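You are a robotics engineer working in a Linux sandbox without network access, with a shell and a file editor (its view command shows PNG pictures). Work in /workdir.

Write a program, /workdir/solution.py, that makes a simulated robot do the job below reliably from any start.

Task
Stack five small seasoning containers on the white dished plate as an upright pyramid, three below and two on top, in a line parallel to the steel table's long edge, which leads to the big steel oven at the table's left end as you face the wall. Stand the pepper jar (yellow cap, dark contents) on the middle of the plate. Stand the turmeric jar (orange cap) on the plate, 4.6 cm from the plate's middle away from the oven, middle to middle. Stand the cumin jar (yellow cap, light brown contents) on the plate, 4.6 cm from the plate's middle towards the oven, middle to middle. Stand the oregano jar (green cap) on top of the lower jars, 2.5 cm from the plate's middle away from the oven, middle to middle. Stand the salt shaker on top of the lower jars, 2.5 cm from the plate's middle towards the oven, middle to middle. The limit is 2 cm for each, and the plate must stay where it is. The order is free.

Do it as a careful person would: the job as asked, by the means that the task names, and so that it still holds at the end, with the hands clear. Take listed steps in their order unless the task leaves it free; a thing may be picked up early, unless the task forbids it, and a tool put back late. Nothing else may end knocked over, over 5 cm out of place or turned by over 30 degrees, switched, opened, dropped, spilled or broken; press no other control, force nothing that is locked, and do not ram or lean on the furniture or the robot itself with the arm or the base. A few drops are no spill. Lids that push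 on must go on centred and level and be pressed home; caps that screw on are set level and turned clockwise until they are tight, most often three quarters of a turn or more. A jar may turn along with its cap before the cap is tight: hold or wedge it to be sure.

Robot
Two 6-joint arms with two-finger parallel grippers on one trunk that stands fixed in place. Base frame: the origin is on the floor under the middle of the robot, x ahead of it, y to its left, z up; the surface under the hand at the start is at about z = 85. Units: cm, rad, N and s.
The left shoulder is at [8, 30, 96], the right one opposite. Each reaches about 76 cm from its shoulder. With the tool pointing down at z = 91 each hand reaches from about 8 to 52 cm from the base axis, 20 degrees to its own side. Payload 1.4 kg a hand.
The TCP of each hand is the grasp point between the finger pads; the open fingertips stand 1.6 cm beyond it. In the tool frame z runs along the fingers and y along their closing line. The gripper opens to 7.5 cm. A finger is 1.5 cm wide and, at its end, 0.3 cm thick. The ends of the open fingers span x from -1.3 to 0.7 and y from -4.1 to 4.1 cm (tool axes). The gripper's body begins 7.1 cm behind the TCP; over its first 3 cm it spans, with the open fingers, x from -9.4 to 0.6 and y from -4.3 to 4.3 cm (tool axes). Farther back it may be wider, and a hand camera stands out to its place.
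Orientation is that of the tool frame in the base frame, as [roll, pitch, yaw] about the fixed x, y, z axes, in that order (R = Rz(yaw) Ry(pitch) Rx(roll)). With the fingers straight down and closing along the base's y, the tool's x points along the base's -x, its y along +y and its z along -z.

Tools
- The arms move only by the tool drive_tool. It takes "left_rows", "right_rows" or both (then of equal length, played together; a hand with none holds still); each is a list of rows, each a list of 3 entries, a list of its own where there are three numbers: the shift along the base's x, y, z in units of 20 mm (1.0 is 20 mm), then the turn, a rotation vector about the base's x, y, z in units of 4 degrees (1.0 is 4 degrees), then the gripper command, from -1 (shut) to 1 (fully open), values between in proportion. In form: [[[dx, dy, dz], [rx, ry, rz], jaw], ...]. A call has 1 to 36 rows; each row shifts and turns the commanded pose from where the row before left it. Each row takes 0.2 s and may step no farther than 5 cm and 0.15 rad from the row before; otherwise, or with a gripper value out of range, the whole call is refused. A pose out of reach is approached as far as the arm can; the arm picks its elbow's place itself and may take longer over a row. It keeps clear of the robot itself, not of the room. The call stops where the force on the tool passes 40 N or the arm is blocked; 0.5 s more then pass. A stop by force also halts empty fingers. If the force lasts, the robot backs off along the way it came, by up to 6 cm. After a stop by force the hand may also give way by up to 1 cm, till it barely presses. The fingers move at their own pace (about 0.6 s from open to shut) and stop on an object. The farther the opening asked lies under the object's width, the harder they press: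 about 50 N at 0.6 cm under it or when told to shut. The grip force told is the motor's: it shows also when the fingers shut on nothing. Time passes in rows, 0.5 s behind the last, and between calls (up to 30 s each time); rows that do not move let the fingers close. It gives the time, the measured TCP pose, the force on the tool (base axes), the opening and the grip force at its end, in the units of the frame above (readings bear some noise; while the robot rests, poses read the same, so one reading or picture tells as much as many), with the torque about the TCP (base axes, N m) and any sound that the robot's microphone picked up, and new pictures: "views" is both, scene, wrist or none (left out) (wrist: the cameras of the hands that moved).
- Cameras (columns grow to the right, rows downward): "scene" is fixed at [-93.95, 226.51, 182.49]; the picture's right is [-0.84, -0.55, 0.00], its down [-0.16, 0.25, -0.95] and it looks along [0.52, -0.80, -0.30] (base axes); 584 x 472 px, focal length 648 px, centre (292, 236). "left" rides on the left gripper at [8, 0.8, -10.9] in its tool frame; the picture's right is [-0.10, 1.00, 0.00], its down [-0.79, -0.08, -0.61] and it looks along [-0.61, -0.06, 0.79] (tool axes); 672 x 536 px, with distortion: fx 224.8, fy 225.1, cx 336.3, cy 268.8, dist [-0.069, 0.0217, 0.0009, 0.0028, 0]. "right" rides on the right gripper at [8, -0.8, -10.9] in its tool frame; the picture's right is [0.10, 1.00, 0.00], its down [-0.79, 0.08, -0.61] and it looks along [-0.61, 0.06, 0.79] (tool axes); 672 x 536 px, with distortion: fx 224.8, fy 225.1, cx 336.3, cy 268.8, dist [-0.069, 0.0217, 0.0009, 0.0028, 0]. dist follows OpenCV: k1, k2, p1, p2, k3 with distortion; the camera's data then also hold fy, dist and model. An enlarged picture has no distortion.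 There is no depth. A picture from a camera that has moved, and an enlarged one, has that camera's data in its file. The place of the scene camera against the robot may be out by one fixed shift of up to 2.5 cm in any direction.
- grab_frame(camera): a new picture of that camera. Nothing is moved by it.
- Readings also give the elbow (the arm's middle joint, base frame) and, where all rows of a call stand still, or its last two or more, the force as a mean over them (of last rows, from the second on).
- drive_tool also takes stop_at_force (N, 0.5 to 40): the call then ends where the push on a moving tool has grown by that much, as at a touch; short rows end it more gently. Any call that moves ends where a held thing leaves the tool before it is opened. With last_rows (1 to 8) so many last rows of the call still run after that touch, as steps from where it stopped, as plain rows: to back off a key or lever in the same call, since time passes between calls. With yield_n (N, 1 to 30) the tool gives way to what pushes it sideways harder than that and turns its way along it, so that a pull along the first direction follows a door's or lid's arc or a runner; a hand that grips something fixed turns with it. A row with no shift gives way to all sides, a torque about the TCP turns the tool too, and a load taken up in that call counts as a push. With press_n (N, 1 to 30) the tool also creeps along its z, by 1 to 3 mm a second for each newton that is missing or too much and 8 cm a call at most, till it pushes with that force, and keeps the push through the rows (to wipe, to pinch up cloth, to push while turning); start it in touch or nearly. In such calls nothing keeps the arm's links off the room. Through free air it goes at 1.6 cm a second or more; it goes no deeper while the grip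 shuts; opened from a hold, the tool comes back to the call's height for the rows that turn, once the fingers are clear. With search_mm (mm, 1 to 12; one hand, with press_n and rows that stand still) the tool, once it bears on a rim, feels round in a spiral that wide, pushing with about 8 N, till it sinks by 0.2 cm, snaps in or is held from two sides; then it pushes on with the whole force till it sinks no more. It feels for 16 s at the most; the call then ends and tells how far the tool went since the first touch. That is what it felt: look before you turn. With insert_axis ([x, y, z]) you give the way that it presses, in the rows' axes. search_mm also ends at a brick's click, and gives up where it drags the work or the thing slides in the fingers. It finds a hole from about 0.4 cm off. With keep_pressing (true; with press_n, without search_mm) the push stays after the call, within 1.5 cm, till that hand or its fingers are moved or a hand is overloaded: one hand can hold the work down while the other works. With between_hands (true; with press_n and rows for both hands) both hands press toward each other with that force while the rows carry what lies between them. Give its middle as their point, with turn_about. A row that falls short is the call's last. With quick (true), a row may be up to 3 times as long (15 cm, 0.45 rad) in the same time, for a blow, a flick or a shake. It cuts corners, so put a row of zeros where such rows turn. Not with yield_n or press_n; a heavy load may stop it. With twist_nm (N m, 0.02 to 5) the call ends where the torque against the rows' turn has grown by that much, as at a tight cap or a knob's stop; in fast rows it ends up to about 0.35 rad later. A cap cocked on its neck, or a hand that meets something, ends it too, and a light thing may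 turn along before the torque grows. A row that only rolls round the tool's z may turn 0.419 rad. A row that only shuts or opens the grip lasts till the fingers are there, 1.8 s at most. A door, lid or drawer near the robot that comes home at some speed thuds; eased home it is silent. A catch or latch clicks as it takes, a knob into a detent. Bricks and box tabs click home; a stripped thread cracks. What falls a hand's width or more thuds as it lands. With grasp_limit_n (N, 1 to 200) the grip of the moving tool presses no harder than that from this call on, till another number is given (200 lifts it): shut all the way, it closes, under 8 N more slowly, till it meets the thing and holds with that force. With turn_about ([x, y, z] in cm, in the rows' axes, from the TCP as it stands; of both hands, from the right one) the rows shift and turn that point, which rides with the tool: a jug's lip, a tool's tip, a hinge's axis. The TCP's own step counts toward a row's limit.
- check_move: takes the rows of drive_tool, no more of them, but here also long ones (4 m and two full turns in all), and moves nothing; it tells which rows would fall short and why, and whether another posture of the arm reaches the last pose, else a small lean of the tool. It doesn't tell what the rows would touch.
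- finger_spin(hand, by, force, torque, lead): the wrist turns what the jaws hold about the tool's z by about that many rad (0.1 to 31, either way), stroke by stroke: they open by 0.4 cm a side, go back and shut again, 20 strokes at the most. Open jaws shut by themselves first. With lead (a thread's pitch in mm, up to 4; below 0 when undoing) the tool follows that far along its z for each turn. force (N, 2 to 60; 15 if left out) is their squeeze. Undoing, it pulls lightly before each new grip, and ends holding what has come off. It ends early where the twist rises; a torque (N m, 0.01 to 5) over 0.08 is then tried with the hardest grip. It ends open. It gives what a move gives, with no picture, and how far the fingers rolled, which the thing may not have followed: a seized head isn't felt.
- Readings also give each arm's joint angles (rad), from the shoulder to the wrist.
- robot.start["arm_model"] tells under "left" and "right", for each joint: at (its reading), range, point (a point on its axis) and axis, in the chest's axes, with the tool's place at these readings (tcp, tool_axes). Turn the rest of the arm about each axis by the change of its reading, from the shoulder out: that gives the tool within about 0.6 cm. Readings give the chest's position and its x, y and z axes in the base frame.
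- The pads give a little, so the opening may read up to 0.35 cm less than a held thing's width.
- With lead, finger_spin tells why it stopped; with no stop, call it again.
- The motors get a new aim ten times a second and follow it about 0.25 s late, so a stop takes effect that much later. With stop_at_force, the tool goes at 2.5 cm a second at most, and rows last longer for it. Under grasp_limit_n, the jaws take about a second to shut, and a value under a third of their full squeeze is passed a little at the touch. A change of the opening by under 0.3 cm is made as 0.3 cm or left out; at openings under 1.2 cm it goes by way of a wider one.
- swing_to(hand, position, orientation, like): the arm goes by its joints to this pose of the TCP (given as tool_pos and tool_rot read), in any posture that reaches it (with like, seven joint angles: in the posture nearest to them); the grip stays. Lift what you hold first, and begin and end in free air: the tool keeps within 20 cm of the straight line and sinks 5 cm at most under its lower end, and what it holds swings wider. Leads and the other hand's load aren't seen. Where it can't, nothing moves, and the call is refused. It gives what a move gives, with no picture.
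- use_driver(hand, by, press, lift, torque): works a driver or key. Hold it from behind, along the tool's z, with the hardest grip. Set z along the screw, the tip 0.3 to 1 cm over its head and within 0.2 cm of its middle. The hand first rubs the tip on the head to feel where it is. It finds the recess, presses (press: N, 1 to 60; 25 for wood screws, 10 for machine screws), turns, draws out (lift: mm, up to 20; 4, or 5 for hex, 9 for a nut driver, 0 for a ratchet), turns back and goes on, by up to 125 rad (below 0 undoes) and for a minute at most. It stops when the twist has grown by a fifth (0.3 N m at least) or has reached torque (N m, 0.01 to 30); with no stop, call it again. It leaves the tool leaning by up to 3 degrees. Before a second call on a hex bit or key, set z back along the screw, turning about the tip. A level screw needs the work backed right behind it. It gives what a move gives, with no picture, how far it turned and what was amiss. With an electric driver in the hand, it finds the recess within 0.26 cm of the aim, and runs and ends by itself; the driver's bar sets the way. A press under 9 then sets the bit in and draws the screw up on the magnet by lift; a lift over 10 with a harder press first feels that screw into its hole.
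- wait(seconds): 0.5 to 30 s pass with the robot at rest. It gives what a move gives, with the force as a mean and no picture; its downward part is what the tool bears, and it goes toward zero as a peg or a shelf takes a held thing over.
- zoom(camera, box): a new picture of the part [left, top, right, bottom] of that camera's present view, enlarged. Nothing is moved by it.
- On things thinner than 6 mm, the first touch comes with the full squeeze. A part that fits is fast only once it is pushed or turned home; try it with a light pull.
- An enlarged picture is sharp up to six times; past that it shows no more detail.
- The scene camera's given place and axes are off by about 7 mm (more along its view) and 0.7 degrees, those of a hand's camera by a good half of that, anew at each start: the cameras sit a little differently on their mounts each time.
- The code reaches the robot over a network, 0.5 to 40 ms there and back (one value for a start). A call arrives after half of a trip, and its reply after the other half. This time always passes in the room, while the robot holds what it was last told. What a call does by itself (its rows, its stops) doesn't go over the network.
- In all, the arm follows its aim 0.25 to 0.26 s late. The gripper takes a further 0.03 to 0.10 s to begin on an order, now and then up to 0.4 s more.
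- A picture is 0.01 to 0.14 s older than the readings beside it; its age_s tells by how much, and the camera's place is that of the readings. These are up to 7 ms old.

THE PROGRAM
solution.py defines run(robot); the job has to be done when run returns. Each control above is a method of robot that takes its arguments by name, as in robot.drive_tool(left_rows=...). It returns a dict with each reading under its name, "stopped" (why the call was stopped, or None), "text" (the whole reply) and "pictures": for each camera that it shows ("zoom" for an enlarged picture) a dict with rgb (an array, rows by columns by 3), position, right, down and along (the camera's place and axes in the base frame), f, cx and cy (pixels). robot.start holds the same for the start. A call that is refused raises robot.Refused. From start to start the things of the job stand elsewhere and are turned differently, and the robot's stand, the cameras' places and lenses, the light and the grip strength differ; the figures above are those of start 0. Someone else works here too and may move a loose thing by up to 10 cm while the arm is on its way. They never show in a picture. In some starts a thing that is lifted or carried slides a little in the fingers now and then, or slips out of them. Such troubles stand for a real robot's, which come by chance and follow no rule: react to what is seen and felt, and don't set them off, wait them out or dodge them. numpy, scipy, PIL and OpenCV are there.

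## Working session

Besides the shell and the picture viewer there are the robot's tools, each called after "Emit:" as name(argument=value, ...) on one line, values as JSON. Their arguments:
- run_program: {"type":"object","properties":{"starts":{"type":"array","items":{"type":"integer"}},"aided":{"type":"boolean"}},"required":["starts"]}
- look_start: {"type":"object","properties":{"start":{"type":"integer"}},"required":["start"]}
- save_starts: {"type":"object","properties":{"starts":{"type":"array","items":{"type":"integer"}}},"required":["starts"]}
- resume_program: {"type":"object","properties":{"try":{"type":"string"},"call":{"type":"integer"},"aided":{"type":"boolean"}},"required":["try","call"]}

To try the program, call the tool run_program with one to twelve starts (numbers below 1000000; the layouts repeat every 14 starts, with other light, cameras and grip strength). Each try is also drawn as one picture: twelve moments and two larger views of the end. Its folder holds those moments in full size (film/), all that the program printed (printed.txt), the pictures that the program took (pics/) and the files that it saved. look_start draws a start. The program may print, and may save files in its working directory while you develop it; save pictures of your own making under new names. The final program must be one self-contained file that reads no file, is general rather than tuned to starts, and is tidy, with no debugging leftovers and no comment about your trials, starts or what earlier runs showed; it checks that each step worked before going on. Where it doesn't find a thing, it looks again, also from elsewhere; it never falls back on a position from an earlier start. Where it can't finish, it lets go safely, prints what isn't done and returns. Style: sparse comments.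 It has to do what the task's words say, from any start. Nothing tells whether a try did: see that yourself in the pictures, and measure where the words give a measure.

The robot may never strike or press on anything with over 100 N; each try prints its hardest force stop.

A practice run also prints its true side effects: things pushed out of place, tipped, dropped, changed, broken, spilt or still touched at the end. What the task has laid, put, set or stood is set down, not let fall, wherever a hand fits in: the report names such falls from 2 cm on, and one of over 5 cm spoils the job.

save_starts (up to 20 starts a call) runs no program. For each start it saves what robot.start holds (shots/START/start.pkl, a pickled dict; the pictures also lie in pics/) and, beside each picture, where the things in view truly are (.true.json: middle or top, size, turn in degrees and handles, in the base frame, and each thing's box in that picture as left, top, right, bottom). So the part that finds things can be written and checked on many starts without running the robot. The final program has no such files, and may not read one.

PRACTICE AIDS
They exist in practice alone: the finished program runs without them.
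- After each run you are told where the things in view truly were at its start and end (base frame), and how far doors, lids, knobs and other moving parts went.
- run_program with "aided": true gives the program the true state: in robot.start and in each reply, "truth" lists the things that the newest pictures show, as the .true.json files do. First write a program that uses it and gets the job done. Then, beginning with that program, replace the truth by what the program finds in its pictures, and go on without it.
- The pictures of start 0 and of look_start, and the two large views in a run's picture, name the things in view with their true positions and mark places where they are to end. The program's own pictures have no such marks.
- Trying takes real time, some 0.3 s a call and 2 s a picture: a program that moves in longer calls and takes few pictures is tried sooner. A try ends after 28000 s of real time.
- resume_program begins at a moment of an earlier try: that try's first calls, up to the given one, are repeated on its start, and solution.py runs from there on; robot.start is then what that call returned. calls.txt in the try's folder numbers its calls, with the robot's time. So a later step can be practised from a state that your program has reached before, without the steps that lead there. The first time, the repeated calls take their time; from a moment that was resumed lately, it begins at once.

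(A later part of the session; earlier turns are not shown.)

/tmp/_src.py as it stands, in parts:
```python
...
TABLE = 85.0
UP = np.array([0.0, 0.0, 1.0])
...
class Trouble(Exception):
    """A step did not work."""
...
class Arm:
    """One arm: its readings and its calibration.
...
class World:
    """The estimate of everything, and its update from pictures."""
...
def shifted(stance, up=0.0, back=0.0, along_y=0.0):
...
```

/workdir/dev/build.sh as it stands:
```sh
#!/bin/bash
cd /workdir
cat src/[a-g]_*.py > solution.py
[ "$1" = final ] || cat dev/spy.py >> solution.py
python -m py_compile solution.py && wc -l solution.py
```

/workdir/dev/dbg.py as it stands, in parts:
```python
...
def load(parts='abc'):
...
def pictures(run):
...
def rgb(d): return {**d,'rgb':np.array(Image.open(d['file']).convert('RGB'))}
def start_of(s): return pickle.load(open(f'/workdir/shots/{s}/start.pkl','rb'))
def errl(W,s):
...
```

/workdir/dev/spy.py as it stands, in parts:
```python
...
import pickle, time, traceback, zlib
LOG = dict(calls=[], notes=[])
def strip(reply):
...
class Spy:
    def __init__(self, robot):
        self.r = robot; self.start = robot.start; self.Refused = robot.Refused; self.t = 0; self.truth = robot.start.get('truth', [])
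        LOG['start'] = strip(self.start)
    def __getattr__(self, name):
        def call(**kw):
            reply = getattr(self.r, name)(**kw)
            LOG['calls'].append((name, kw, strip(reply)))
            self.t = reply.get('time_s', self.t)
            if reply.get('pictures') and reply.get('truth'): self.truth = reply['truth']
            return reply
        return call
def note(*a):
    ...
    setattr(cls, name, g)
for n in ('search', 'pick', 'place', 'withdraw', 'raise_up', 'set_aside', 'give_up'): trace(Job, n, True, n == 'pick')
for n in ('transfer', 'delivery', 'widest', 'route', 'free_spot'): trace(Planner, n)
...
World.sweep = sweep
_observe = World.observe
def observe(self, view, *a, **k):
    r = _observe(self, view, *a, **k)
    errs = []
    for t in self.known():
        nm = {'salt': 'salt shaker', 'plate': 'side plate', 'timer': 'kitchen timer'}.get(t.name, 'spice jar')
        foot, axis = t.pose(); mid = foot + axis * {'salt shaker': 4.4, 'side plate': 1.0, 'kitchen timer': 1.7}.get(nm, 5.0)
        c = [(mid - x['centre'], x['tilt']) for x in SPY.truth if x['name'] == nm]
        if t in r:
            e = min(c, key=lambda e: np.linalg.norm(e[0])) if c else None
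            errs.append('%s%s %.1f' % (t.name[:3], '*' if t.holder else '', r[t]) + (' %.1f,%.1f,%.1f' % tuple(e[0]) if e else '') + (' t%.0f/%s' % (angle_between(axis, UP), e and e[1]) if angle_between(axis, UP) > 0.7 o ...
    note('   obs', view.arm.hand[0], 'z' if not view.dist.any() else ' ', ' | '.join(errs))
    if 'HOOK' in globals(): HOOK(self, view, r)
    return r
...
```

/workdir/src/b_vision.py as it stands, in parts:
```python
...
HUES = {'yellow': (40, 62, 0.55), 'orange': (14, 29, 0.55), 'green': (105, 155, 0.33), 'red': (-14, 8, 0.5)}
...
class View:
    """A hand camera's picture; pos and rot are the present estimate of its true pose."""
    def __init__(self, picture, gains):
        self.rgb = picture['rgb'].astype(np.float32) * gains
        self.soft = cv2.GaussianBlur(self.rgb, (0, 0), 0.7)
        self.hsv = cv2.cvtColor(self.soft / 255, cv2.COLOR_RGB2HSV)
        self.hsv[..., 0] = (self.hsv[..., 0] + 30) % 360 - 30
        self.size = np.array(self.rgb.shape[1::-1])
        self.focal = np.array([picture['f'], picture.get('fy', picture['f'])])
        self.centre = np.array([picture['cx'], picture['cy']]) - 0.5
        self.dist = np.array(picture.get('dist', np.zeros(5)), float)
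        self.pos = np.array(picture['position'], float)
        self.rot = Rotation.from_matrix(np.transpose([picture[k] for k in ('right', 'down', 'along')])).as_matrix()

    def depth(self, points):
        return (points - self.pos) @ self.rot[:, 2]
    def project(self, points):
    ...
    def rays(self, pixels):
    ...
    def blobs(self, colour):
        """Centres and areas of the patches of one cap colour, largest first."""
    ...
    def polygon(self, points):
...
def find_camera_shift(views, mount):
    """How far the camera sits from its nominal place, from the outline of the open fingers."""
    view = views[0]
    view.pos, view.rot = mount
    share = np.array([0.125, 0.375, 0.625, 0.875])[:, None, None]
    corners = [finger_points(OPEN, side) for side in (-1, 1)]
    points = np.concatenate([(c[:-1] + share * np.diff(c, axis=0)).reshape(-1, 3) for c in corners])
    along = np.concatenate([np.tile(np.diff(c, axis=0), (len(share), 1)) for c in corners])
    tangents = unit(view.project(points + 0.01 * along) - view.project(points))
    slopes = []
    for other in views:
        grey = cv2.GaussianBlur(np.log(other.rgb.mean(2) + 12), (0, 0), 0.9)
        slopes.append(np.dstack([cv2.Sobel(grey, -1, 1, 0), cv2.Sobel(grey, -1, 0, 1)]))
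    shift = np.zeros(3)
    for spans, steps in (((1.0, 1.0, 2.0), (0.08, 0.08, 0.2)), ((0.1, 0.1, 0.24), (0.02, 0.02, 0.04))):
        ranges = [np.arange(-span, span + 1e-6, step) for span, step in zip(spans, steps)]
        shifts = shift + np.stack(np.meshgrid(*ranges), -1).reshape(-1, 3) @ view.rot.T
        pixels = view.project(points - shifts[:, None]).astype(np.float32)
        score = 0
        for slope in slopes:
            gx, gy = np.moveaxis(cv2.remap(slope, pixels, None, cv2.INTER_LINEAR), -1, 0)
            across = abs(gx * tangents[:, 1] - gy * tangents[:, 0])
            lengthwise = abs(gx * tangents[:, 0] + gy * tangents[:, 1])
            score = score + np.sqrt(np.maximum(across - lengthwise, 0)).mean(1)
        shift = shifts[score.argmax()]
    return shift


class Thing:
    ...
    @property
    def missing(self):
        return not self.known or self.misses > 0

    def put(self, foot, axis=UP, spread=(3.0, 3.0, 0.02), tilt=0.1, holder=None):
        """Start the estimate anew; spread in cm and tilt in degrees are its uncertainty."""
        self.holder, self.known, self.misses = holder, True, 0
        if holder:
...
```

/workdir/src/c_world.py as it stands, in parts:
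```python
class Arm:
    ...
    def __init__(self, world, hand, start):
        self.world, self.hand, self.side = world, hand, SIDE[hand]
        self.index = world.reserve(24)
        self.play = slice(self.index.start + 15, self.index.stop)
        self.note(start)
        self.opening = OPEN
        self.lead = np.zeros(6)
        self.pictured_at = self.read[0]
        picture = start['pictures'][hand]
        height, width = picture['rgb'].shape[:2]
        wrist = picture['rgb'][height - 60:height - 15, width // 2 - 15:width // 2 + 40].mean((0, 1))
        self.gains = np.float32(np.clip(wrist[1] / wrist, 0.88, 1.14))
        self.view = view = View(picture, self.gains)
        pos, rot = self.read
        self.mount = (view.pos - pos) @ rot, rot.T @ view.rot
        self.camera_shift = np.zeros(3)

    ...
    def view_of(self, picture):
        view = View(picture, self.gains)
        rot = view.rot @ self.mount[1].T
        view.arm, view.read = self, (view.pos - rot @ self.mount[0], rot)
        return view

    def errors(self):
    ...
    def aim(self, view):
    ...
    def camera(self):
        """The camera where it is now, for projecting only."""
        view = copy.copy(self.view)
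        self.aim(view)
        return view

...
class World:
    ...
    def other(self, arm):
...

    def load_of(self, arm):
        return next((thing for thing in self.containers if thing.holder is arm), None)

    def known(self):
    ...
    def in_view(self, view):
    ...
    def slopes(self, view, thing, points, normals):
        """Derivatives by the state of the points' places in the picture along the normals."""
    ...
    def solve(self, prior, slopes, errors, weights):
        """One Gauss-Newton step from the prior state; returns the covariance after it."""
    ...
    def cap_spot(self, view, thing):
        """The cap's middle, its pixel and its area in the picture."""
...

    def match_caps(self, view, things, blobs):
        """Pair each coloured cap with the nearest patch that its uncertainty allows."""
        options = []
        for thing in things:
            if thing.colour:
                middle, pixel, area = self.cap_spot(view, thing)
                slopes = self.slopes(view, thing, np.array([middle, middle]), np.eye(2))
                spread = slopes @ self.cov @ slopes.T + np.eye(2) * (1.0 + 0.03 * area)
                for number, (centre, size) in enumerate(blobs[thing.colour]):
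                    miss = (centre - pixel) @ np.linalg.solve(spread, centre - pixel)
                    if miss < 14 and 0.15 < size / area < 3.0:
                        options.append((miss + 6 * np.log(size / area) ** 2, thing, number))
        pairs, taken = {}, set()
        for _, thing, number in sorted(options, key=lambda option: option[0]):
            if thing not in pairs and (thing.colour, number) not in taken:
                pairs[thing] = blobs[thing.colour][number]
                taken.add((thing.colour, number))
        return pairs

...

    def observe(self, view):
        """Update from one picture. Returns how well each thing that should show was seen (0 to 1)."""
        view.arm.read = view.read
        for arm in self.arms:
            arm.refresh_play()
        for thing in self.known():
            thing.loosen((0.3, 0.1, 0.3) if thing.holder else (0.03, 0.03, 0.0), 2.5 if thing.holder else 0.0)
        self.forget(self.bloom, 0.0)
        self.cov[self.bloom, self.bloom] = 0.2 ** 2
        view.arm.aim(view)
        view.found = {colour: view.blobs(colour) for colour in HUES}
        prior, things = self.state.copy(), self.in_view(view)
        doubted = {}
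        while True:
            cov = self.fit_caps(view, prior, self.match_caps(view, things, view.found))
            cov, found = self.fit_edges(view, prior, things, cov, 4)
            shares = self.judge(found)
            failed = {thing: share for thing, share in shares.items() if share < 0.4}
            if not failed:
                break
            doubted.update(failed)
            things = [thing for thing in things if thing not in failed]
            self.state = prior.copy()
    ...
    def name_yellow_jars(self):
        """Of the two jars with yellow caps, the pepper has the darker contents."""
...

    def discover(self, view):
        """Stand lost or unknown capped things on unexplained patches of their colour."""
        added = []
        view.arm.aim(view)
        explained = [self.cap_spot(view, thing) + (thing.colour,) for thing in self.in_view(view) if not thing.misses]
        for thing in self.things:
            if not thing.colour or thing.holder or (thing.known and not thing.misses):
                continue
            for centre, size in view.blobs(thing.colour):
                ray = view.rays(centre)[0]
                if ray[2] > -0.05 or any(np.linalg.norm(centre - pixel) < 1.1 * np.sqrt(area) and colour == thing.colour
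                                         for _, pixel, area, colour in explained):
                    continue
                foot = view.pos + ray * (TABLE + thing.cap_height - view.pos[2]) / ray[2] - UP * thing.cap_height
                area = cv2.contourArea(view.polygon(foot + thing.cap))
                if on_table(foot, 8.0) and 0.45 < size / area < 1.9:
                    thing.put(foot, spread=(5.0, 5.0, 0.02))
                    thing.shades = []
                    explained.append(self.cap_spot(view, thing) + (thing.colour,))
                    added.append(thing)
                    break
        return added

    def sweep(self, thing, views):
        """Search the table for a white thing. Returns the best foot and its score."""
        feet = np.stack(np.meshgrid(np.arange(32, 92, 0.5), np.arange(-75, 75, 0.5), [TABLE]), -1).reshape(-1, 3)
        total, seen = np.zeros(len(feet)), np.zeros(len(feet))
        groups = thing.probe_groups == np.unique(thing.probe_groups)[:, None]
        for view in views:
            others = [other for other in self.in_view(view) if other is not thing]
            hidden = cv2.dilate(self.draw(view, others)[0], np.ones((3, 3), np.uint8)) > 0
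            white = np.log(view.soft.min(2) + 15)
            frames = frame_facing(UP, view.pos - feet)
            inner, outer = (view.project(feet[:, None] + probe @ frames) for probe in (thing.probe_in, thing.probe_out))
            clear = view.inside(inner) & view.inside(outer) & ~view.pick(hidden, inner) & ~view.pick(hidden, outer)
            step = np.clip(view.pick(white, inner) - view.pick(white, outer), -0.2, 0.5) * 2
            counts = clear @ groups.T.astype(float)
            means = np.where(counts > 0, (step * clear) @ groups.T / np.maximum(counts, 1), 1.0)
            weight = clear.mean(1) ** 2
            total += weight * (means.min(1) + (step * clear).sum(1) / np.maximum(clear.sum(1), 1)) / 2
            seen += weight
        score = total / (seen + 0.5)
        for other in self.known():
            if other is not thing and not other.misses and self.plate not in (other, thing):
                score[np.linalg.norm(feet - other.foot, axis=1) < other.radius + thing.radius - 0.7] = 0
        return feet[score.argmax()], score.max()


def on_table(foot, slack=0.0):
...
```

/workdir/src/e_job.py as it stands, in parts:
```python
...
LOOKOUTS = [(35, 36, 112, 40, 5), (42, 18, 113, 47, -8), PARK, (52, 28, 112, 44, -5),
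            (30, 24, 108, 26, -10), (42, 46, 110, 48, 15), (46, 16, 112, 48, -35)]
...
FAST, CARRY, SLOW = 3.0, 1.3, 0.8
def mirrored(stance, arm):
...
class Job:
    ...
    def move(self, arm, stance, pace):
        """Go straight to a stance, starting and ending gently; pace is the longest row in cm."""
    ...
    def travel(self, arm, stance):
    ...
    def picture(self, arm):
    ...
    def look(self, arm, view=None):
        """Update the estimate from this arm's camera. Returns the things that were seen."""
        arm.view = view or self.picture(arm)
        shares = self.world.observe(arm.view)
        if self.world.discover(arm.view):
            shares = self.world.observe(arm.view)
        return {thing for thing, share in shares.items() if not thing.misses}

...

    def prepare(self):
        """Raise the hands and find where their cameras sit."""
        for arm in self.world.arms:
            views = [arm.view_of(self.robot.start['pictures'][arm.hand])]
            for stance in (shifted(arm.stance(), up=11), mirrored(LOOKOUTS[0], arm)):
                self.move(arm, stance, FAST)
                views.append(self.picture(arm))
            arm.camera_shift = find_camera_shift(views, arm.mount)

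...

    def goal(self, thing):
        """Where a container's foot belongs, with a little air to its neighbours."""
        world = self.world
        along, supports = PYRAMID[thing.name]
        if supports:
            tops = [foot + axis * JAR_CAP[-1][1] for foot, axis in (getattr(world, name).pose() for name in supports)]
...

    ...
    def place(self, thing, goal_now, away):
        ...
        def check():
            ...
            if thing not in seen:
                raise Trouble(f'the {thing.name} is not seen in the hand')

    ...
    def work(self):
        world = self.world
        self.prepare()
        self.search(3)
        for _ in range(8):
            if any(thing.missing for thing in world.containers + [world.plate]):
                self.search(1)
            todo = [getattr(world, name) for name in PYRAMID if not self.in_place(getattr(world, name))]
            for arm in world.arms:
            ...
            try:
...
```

View /tmp/m.png

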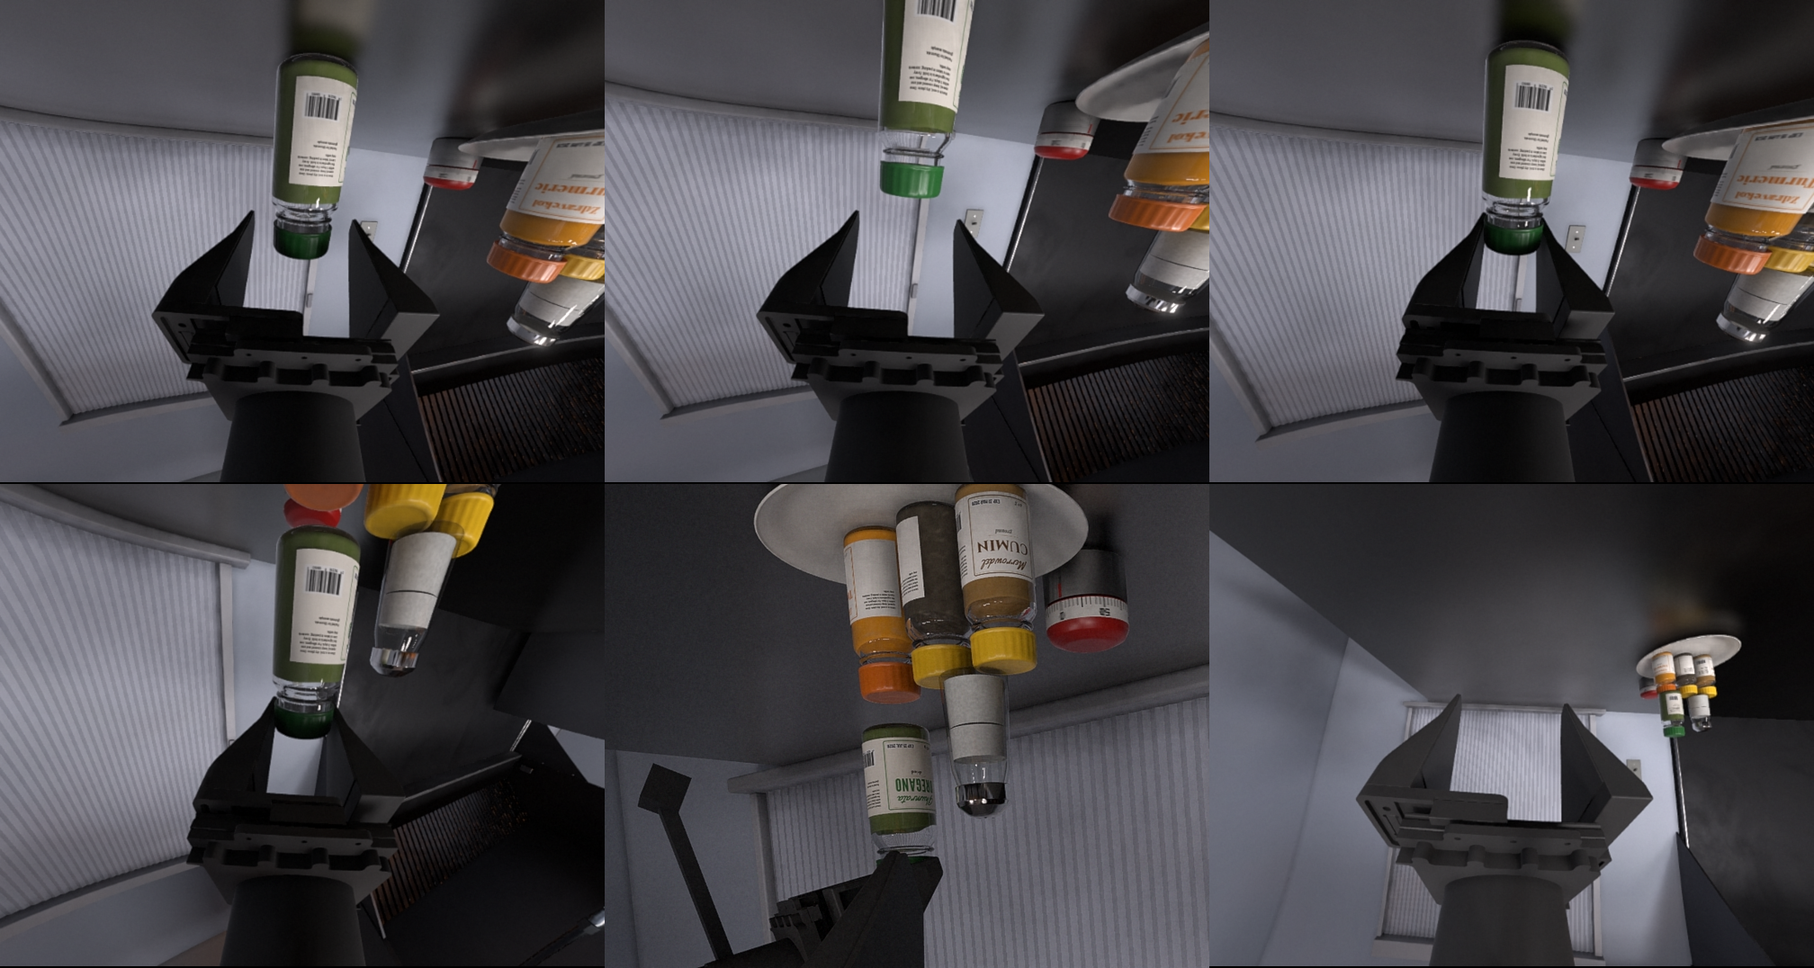

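```bash
cd /workdir && python - <<'E'
p='src/c_world.py'; s=open(p).read()
s=s.replace('''        view.arm, view.read = self, (view.pos - rot @ self.mount[0], rot)
        return view
''','''        self.read = view.pos - rot @ self.mount[0], rot
        view.arm, view.readings = self, [(arm.read, arm.width) for arm in self.world.arms]
        return view
''')
s=s.replace('''    def observe(self, view):
        """Update from one picture. Returns how well each thing that should show was seen (0 to 1)."""
        view.arm.read = view.read
        for arm in self.arms:
''','''    def recall(self, view):
        """Take the arms to be where they were in this picture."""
        for arm, reading in zip(self.arms, view.readings):
            arm.read, arm.width = reading
        view.arm.aim(view)

    def align(self, views):
        """First fit: the caps' places and the arms' calibration, from the colour patches of all views."""
        capped = [thing for thing in self.things if thing.colour]
        for thing in capped:
            spots = [spot for view in views for spot in self.cap_feet(view, thing)]
            for foot, _ in sorted(spots, key=lambda spot: -spot[1]):
                if not any(other.colour == thing.colour and np.linalg.norm(other.foot - foot) < 12 for other in self.known()):
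                    thing.put(foot, spread=(8.0, 8.0, 0.02))
                    break
        prior, cov = self.state.copy(), self.cov
        for tolerance in (40, 30, 20, 14, 10, 7, 5, 4):
            rows = []
            for view in views:
                self.recall(view)
                for thing in self.in_view(view):
                    middle, pixel, area = self.cap_spot(view, thing)
                    errors = [centre - pixel for centre, size in view.patches[thing.colour] if 0.3 < size / area < 2.5]
                    if errors:
                        error = min(errors, key=np.linalg.norm)
                        weight = 1 / (4 + 0.01 * area) / (1 + error @ error / tolerance ** 2) ** 2
                        rows.append((self.slopes(view, thing, np.array([middle, middle]), np.eye(2)), error, [weight] * 2))
            if rows:
                cov = self.solve(prior, *map(np.concatenate, zip(*rows)))
        self.cov = 0.96 * cov + 0.04 * self.cov

    def observe(self, view):
        """Update from one picture. Returns how well each thing that should show was seen (0 to 1)."""
        self.recall(view)
        for arm in self.arms:
''')
s=s.replace("        view.found = {colour: view.blobs(colour) for colour in HUES}\n","")
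s=s.replace("self.match_caps(view, things, view.found)","self.match_caps(view, things)")
s=s.replace("def match_caps(self, view, things, blobs):","def match_caps(self, view, things):").replace("enumerate(blobs[thing.colour])","enumerate(view.patches[thing.colour])").replace("= blobs[thing.colour][number]","= view.patches[thing.colour][number]")
a=s.index('    def discover(self'); b=s.index('    def sweep(')
s=s[:a]+'''    def cap_feet(self, view, thing):
        """Places on the table where a patch of the right colour and size could be its cap, with the patch's area."""
        self.recall(view)
        spots = []
        for centre, size in view.patches[thing.colour]:
            ray = view.rays(centre)[0]
            foot = view.pos + ray * (TABLE + thing.cap_height - view.pos[2]) / min(ray[2], -0.05) - UP * thing.cap_height
            if on_table(foot, 8.0) and 0.45 < size / cv2.contourArea(view.polygon(foot + thing.cap)) < 1.9:
                spots.append((foot, size))
        return spots

    def discover(self, view):
        """Stand missing capped things on unexplained patches of their colour."""
        added = []
        for thing in self.things:
            if not thing.colour or thing.holder or not thing.missing:
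                continue
            for foot, _ in self.cap_feet(view, thing):
                pixel = view.project(foot + UP * thing.cap_height)
                explained = [self.cap_spot(view, other) for other in self.in_view(view)
                             if other.colour == thing.colour and not other.missing]
                if all(np.linalg.norm(pixel - centre) > 1.1 * np.sqrt(area) for _, centre, area in explained):
                    thing.put(foot, spread=(3.0, 3.0, 0.02))
                    thing.shades = []
                    added.append(thing)
                    break
        return added

'''+s[b:]
s=s.replace('''        for view in views:
            others =''','''        for view in views:
            self.recall(view)
            others =''')
open(p,'w').write(s)
p='src/b_vision.py'; s=open(p).read()
s=s.replace('''for k in ('right', 'down', 'along')])).as_matrix()
''','''for k in ('right', 'down', 'along')])).as_matrix()
        self.patches = {colour: self.blobs(colour) for colour in HUES}
''')
open(p,'w').write(s)
p='src/e_job.py'; s=open(p).read()
a=s.index('    def prepare(self'); b=s.index('    def goal(self')
s=s[:a]+'''    def survey(self):
        """Raise the hands, find where their cameras sit, and make the first map."""
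        world, views = self.world, []
        for arm in world.arms:
            fingers = [arm.start_view]
            for stance in (shifted(arm.stance(), up=11), mirrored(LOOKOUTS[0], arm)):
                self.move(arm, stance, FAST)
                fingers.append(self.picture(arm))
            arm.camera_shift = find_camera_shift(fingers, arm.mount)
            views.append(fingers[-1])
        for lookout in LOOKOUTS[1:3]:
            for arm in world.arms:
                self.move(arm, mirrored(lookout, arm), FAST)
                views.append(self.picture(arm))
        world.align(views)
        for view in views:
            self.look(view.arm, view)
        self.find_white(views)

    def find_white(self, views):
        """Search these views for the plate and the salt, if they are missing."""
        found = False
        for thing in (self.world.plate, self.world.salt):
            if thing.missing:
                foot, score = self.world.sweep(thing, views)
                if score > 0.3:
                    thing.put(foot, spread=(0.7, 0.7, 0.02))
                    thing.misses, found = 1, True
        for view in views * found:
            self.world.observe(view)

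    def search(self):
        """Look from one place after another until nothing is missing."""
        world, views = self.world, []
        for lookout in LOOKOUTS:
            if not world.missing():
                break
            for arm in world.arms:
                self.travel(arm, mirrored(lookout, arm))
                views.append(self.picture(arm))
                self.look(arm, views[-1])
            self.find_white(views)
        if world.missing():
            raise Trouble('not found: ' + ', '.join(thing.name for thing in world.missing()))
        world.name_yellow_jars()

'''+s[b:]
s=s.replace('''        arm.view = view or self.picture(arm)
        shares = self.world.observe(arm.view)
        if self.world.discover(arm.view):
            shares = self.world.observe(arm.view)
        return {thing for thing, share in shares.items() if not thing.misses}''','''        view = view or self.picture(arm)
        shares = self.world.observe(view)
        if self.world.discover(view):
            shares = self.world.observe(view)
        return {thing for thing in shares if not thing.misses}''')
s=s.replace('''        self.prepare()
        self.search(3)
''','''        self.survey()
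''').replace('''            if any(thing.missing for thing in world.containers + [world.plate]):
                self.search(1)
''','''            self.search()
''')
s=s.replace("raise Trouble(f'the {thing.name} is not seen in the hand')","print(f'the {thing.name} is not seen in the hand')")
open(p,'w').write(s)
p='src/c_world.py'; s=open(p).read()
s=s.replace("self.view = view = View(picture, self.gains)","self.start_view = view = View(picture, self.gains)").replace("copy.copy(self.view)","copy.copy(self.start_view)")
s=s.replace('''    def load_of(self''','''    def missing(self):
        """What the job needs and has not been seen where it should be, or has not been told apart."""
        return [thing for thing in self.containers + [self.plate]
                if thing.missing or (thing.colour == 'yellow' and not thing.shades)]

    def load_of(self''')
open(p,'w').write(s)
p='src/b_vision.py'; s=open(p).read()
s=s.replace('''    view = views[0]
    view.pos, view.rot = mount''','''    view = copy.copy(views[0])
    view.pos, view.rot = mount''')
open(p,'w').write(s)
E
cat > dev/t17.py <<'E'
import sys; sys.path.insert(0,'/workdir/dev')
from dbg import *
for run,s in (('009',8),('009',0),('009',4),('009',6),('007',2)):
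    P=[p for p in pictures(f'runs/{run}_start{s}') if p[1]!='scene']; J=Job(type('R',(),dict(start=start_of(s)))); W=J.world; arms={a.hand:a for a in W.arms}
    for h,a in arms.items():
        vs=[a.view_of(rgb(d)) for n,c,d in P if c==h][:3]; a.camera_shift=find_camera_shift(vs,a.mount)
    views=[arms[c].view_of(rgb(d)) for n,c,d in P[6:12]]
    t0=time.time(); W.align(views); print(s,'align',errl(W,s))
    for v in views: J.look(v.arm,v)
    print(s,'pass1',errl(W,s))
    J.find_white(views); print(s,'pass2',errl(W,s),np.array(W.pepper.shades),np.array(W.cumin.shades),time.time()-t0)
E
python dev/t17.py
```

```text
8 align pep  0.09 -0.03 | cum -0.01  0.67 | tur  0.22 -0.07 | ore  0.32  0.17 | sal ? | tim  - | pla ?
8 pass1 pep -0.71  0.38 | cum -0.62  0.41 | tur -0.64  0.38 | ore -0.68  0.39 | sal ? | tim  - | pla ?
8 pass2 pep -0.72  0.42 | cum -0.60  0.40 | tur -0.66  0.40 | ore -0.74  0.39 | sal -0.60  0.38 | tim  - | pla -0.67  0.39 [0.31 0.39 0.31 0.31 0.39 0.31] [0.66 0.55 0.66 0.55 0.65 0.46 0.66 0.55 0.66 0.55 0.65 0.46] 4.385377407073975
0 align pep -0.16 -0.18 | cum  0.01  0.65 | tur -0.26  0.03 | ore -0.02 -0.04 | sal ? | tim  0.13  0.34 | pla ?
0 pass1 pep -0.44  0.77 | cum -1.12  0.97 | tur -0.40  0.97 | ore -0.48  0.82 | sal ? | tim -0.69  1.12 | pla ?
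0 pass2 pep -0.48  0.77 | cum -1.30  1.02 | tur -0.43  1.03 | ore -0.53  0.85 | sal -1.11  0.58 | tim -0.82  1.23 | pla -0.91  0.87 [0.3  0.32 0.3  0.31 0.28 0.3  0.32 0.32 0.31 0.28] [0.64 0.61 0.55 0.64 0.59 0.64 0.61 0.55 0.64 0.59] 3.993509531021118
4 align pep -0.09  0.26 | cum -0.23  0.67 | tur -0.22  0.44 | ore -0.20  0.56 | sal ? | tim  - | pla ?
4 pass1 pep  0.41  0.75 | cum -0.31  0.76 | tur  0.43  0.95 | ore  0.33  1.02 | sal ? | tim  - | pla ?
4 pass2 pep  0.47  0.93 | cum -0.41  1.00 | tur  0.49  1.15 | ore  0.36  1.28 | sal -0.53  0.99 | tim  - | pla -0.11  1.15 [0.28 0.33 0.32 0.32 0.3  0.28 0.33 0.32 0.32 0.3 ] [0.65 0.56 0.66 0.56 0.64 0.58 0.65 0.56 0.67 0.58 0.64 0.58] 4.240521669387817
6 align pep -0.29 -0.27 | cum -0.56  0.50 | tur -0.15 -0.52 | ore  0.02 -0.29 | sal ? | tim  - | pla ?
6 pass1 pep -1.29 -0.17 | cum -0.94 -0.15 | tur -1.26 -0.36 | ore -1.22 -0.35 | sal ? | tim  - | pla ?
6 pass2 pep -1.24 -0.21 | cum -0.98 -0.27 | tur -1.21 -0.33 | ore -1.23 -0.34 | sal -0.82 -0.33 | tim  - | pla -1.03 -0.28 [0.28 0.28 0.31 0.31 0.35 0.27 0.28 0.32 0.31 0.34 0.27] [0.62 0.62 0.54 0.63 0.55 0.62 0.63 0.55 0.63 0.55] 4.665410280227661
2 align pep -0.52 -0.24 | cum -0.41  0.13 | tur -0.71 -0.32 | ore -0.58 -0.07 | sal ? | tim -0.30  0.13 | pla ?
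2 pass1 pep -0.46  0.42 | cum -1.12  0.62 | tur -0.14  0.54 | ore -0.57  0.81 | sal ? | tim -0.64  0.95 | pla ?
2 pass2 pep -0.54  0.49 | cum -1.30  0.70 | tur -0.20  0.64 | ore -0.71  0.93 | sal -1.41  0.73 | tim -0.81  1.10 | pla -0.92  0.47 [0.33 0.27 0.32 0.3  0.31 0.28 0.33 0.27 0.32 0.3  0.31 0.28] [0.74 0.54 0.68 0.52 0.71 0.52 0.74 0.55 0.68 0.52 0.71 0.52] 4.505955457687378
```

```bash
cd /workdir && python - <<'E'
p='dev/spy.py'; s=open(p).read()
s=s.replace("LOG = dict(calls=[], notes=[])","LOG = dict(calls=[], notes=[], obs=[])")
s=s.replace("""            if reply.get('pictures') and reply.get('truth'): self.truth = reply['truth']
""","""            for p in reply.get('pictures', {}).values():
                p['number'] = self.count; p['truth'] = reply.get('truth', []); self.count += 1
""").replace("self.t = 0; self.truth = robot.start.get('truth', [])","self.t = 0; self.count = 0")
s=s.replace("""_observe = World.observe
def observe(self, view, *a, **k):
""","""_view_of = Arm.view_of
def view_of(self, picture):
    v = _view_of(self, picture); v.number = picture.get('number'); v.truth = picture.get('truth', []); return v
Arm.view_of = view_of
_observe = World.observe
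def observe(self, view, *a, **k):
    LOG['obs'].append(dict(number=view.number, hand=view.arm.hand, state=self.state.copy(), cov=self.cov.copy(), readings=view.readings, truth=view.truth,
        things=[(t.name, t.rest_axis, t.holder and t.holder.hand, t.known, t.misses) for t in self.things],
        arms=[(a.pictured_at, a.camera_shift) for a in self.arms]))
""").replace("for x in SPY.truth if","for x in view.truth if")
s=s.replace("note('   obs', view.arm.hand[0],","note('   obs', len(LOG['obs']) - 1, view.arm.hand[0],")
s=s.replace("('search', 'pick',","('survey', 'pick',")
open(p,'w').write(s)
E
cat >> dev/dbg.py <<'E'
class Run:
    def __init__(s,path):
        s.path=path if path.startswith('/') else '/workdir/runs/'+path; s.log=pickle.load(open(s.path+'/log.pkl','rb')); P=pictures(s.path)
        s.start=dict(s.log['start']); s.start['pictures']={c:{**s.start['pictures'][c],'rgb':rgb(d)['rgb']} for n,c,d in P if n==0 and c in s.start['pictures']}
        s.files=[d['file'] for n,c,d in P if n>0]
        s.pics=[p for _,_,r in s.log['calls'] for p in r['pictures'].values()]
    def picture(s,k): return {**s.pics[k],'rgb':np.array(Image.open(s.files[k]).convert('RGB'))}
    def at(s,i):
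        o=s.log['obs'][i]; W=World(s.start); arms={a.hand:a for a in W.arms}
        n=min(len(W.state),len(o['state'])); W.state[:n]=o['state'][:n]; W.cov[:n,:n]=o['cov'][:n,:n]
        for t,(name,ax,h,k,m) in zip(W.things,o['things']):
            t.name,t.rest_axis,t.holder,t.known,t.misses=name,ax,arms.get(h),k,m; setattr(W,name,t)
        for a,(p,c) in zip(W.arms,o['arms']): a.pictured_at,a.camera_shift=p,c
        v=arms[o['hand']].view_of(s.picture(o['number'])); v.readings=o['readings']; v.truth=o['truth']; W.recall(v)
        return W,v
def brief(r): return ' '.join('%s %.2f'%(t.name[:3],x) for t,x in r.items())
E
dev/build.sh
```

```text
1380 solution.py
```

Emit:
run_program(starts=[8,4,2,1], aided=true)

```text
start 8: the program ran to its end; ended at 290 s after 221 calls; force stops 0; side effects: none; picture: runs/010_start8/film.png
truly, at the start (base frame, cm): spice jar middle [43.6, -38.0, 90.0], turned 94.0 degrees; side plate middle [51.2, -17.3, 86.0], turned -90.0 degrees; spice jar middle [53.8, -42.3, 90.0], turned 93.0 degrees; spice jar middle [53.5, 8.2, 90.0], turned 92.0 degrees; spice jar middle [66.5, -31.4, 90.0], turned -144.0 degrees; salt shaker middle [47.8, 1.4, 89.4], turned -90.0 degrees; lid middle [53.5, 8.2, 94.4], turned 92.0 degrees; lid middle [43.6, -38.0, 94.4], turned 94.0 degrees; lid middle [53.8, -42.3, 94.4], turned 93.0 degrees
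truly, at the end (base frame, cm): spice jar middle [51.2, -17.4, 90.6], turned 124.0 degrees; side plate middle [51.2, -17.3, 86.0], turned -90.0 degrees; spice jar middle [51.4, -22.2, 90.6], turned 171.0 degrees; spice jar middle [51.4, -12.6, 90.6], turned 62.0 degrees; spice jar middle [51.5, -20.1, 101.0], turned -84.0 degrees; steel table top top [56.6, 40.0, 85.0], turned -90.0 degrees; salt shaker middle [51.4, -15.0, 100.4], turned -108.0 degrees; lid middle [51.5, -20.1, 105.4], turned -84.0 degrees; lid middle [51.4, -22.2, 95.1], turned 171.0 degrees; lid middle [51.2, -17.4, 95.1], turned 124.0 degrees; lid middle [51.4, -12.6, 95.1], turned 62.0 degrees; dial middle [68.0, -18.5, 89.8], turned to 0.0 degrees (shut 0.0, open 355.0); kitchen timer middle [68.0, -18.5, 86.7], turned -90.0 degrees
truly, parts that move: dial turns from 0 (shut) to 355 (open) degrees: 0 at the start, 0 to 0 on the way, 0 at the end

start 4: the program ran to its end; ended at 372 s after 258 calls; force stops 0; side effects: none; picture: runs/010_start4/film.png
truly, at the start (base frame, cm): spice jar middle [50.1, -23.4, 90.0], turned -7.0 degrees; side plate middle [66.5, 3.7, 86.0], turned -90.0 degrees; spice jar middle [61.0, -23.0, 90.0], turned -90.0 degrees; spice jar middle [65.0, 21.5, 90.0], turned -91.0 degrees; spice jar middle [70.1, -18.1, 90.0], turned -180.0 degrees; steel table top top [51.6, 45.0, 85.0], turned -90.0 degrees; salt shaker middle [67.7, 30.3, 89.4], turned 15.0 degrees; lid middle [65.0, 21.5, 94.4], turned -91.0 degrees; lid middle [61.0, -23.0, 94.4], turned -90.0 degrees; lid middle [70.1, -18.1, 94.4], turned -180.0 degrees
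truly, at the end (base frame, cm): spice jar middle [66.7, 3.9, 90.6], turned 24.0 degrees; side plate middle [66.5, 3.7, 86.0], turned -90.0 degrees; spice jar middle [66.0, -0.5, 90.6], turned -36.0 degrees; spice jar middle [67.0, 8.7, 90.6], turned -151.0 degrees; spice jar middle [66.9, 1.2, 101.0], turned -162.0 degrees; steel table top top [51.6, 45.0, 85.0], turned -90.0 degrees; salt shaker middle [66.7, 6.4, 100.4], turned -3.0 degrees; lid middle [67.0, 8.7, 95.1], turned -151.0 degrees
truly, parts that move: dial turns from 0 (shut) to 355 (open) degrees: 0 at the start, 0 to 0 on the way, 0 at the end

start 2: the program ran to its end; ended at 336 s after 234 calls; force stops 0; side effects: none; picture: runs/010_start2/film.png
truly, at the start (base frame, cm): spice jar middle [49.6, -10.8, 90.0], turned 1.0 degrees; side plate middle [50.2, 7.3, 86.0], turned -90.0 degrees; spice jar middle [55.7, -22.3, 90.0], turned 95.0 degrees; spice jar middle [59.4, 22.1, 90.0], turned -174.0 degrees; spice jar middle [69.9, -2.0, 90.0], turned 5.0 degrees; salt shaker middle [60.0, 31.7, 89.4], turned -161.0 degrees; lid middle [55.7, -22.3, 94.4], turned 95.0 degrees; lid middle [59.4, 22.1, 94.4], turned -174.0 degrees; lid middle [49.6, -10.8, 94.4], turned 1.0 degrees; dial middle [73.0, 8.6, 89.8], turned to 0.0 degrees (shut 0.0, open 355.0); kitchen timer middle [73.0, 8.6, 86.7], turned -90.0 degrees; lid middle [69.9, -2.0, 94.4], turned 5.0 degrees
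truly, at the end (base frame, cm): spice jar middle [50.3, 7.6, 90.6], turned 19.0 degrees; side plate middle [50.2, 7.3, 86.0], turned -90.0 degrees; spice jar middle [50.2, 2.9, 90.6], turned 161.0 degrees; spice jar middle [50.5, 12.3, 90.6], turned 120.0 degrees; spice jar middle [48.9, 8.9, 101.0], turned 47.0 degrees; salt shaker middle [50.9, 12.5, 100.4], turned 162.0 degrees; lid middle [48.9, 8.9, 105.4], turned 47.0 degrees; lid middle [50.5, 12.3, 95.1], turned 120.0 degrees; lid middle [50.3, 7.6, 95.1], turned 19.0 degrees; lid middle [50.2, 2.9, 95.1], turned 161.0 degrees; dial middle [73.0, 8.6, 89.8], turned to 0.0 degrees (shut 0.0, open 355.0); kitchen timer middle [73.0, 8.6, 86.7], turned -90.0 degrees
truly, parts that move: dial turns from 0 (shut) to 355 (open) degrees: 0 at the start, 0 to 0 on the way, 0 at the end
the oregano is not seen in the hand
Traceback (most recent call last):
  File "solution.py", line 1374, in run
    try: _run(SPY)
         ~~~~^^^^^
  File "solution.py", line 1294, in run
    Job(robot).work()
    ~~~~~~~~~~~~~~~^^
  File "solution.py", line 1274, in work
    self.search()
    ~~~~~~~~~~~^^
  File "solution.py", line 1183, in search
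    raise Trouble('not found: ' + ', '.join(thing.name for thing in world.missing()))
<run_path>.Trouble: not found: salt

start 1: the program ran to its end; ended at 405 s after 293 calls; force stops 0; side effects: salt shaker tipped; spice tipped; spice tipped; spice tipped; spice tipped; spice was dropped, not set down; picture: runs/010_start1/film.png
truly, at the start (base frame, cm): spice jar middle [42.6, -8.6, 90.0], turned -92.0 degrees; side plate middle [58.7, 16.8, 86.0], turned -90.0 degrees; spice jar middle [48.5, -26.8, 90.0], turned 177.0 degrees; spice jar middle [70.3, 41.2, 90.0], turned -2.0 degrees; spice jar middle [50.4, -4.8, 90.0], turned -14.0 degrees; salt shaker middle [46.2, 30.7, 89.4], turned 96.0 degrees; lid middle [48.5, -26.8, 94.4], turned 177.0 degrees; lid middle [42.6, -8.6, 94.4], turned -92.0 degrees; lid middle [50.4, -4.8, 94.4], turned -14.0 degrees; lid middle [70.3, 41.2, 94.4], turned -2.0 degrees; box lid middle [72.6, 33.0, 72.0], turned -90.0 degrees; dial middle [73.0, 13.1, 89.8], turned to 0.0 degrees (shut 0.0, open 355.0); kitchen timer middle [73.0, 13.1, 86.7], turned -90.0 degrees
truly, at the end (base frame, cm): spice jar middle [56.2, 22.6, 88.3], turned -126.0 degrees; side plate middle [58.7, 16.7, 86.0], turned -90.0 degrees; spice jar middle [61.3, 13.0, 88.2], turned 14.0 degrees; spice jar middle [43.6, 71.1, 87.1], turned 112.0 degrees; spice jar middle [52.2, 14.5, 88.4], turned -110.0 degrees; steel table top top [61.6, 45.0, 85.0], turned -90.0 degrees; salt shaker middle [72.5, 37.7, 86.9], turned 140.0 degrees; lid middle [48.2, 16.5, 89.0], turned -110.0 degrees; lid middle [54.8, 26.8, 88.9], turned -126.0 degrees; lid middle [60.9, 17.4, 87.7], turned 14.0 degrees; dial middle [73.0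, 13.1, 89.8], turned to 0.0 degrees (shut 0.0, open 355.0); kitchen timer middle [73.0, 13.1, 86.7], turned -90.0 degrees
truly, parts that move: dial turns from 0 (shut) to 355 (open) degrees: 0 at the start, 0 to 0 on the way, 0 at the end
the pepper is not seen in the hand
solution.py:804: RuntimeWarning: divide by zero encountered in divide
  if on_table(foot, 8.0) and 0.45 < size / cv2.contourArea(view.polygon(foot + thing.cap)) < 1.9:
the oregano is not seen in the hand
the oregano is not seen in the hand
Traceback (most recent call last):
  File "solution.py", line 1374, in run
    try: _run(SPY)
         ~~~~^^^^^
  File "solution.py", line 1294, in run
    Job(robot).work()
    ~~~~~~~~~~~~~~~^^
  File "solution.py", line 1274, in work
    self.search()
    ~~~~~~~~~~~^^
  File "solution.py", line 1183, in search
    raise Trouble('not found: ' + ', '.join(thing.name for thing in world.missing()))
<run_path>.Trouble: not found: pepper, cumin, turmeric, oregano
```

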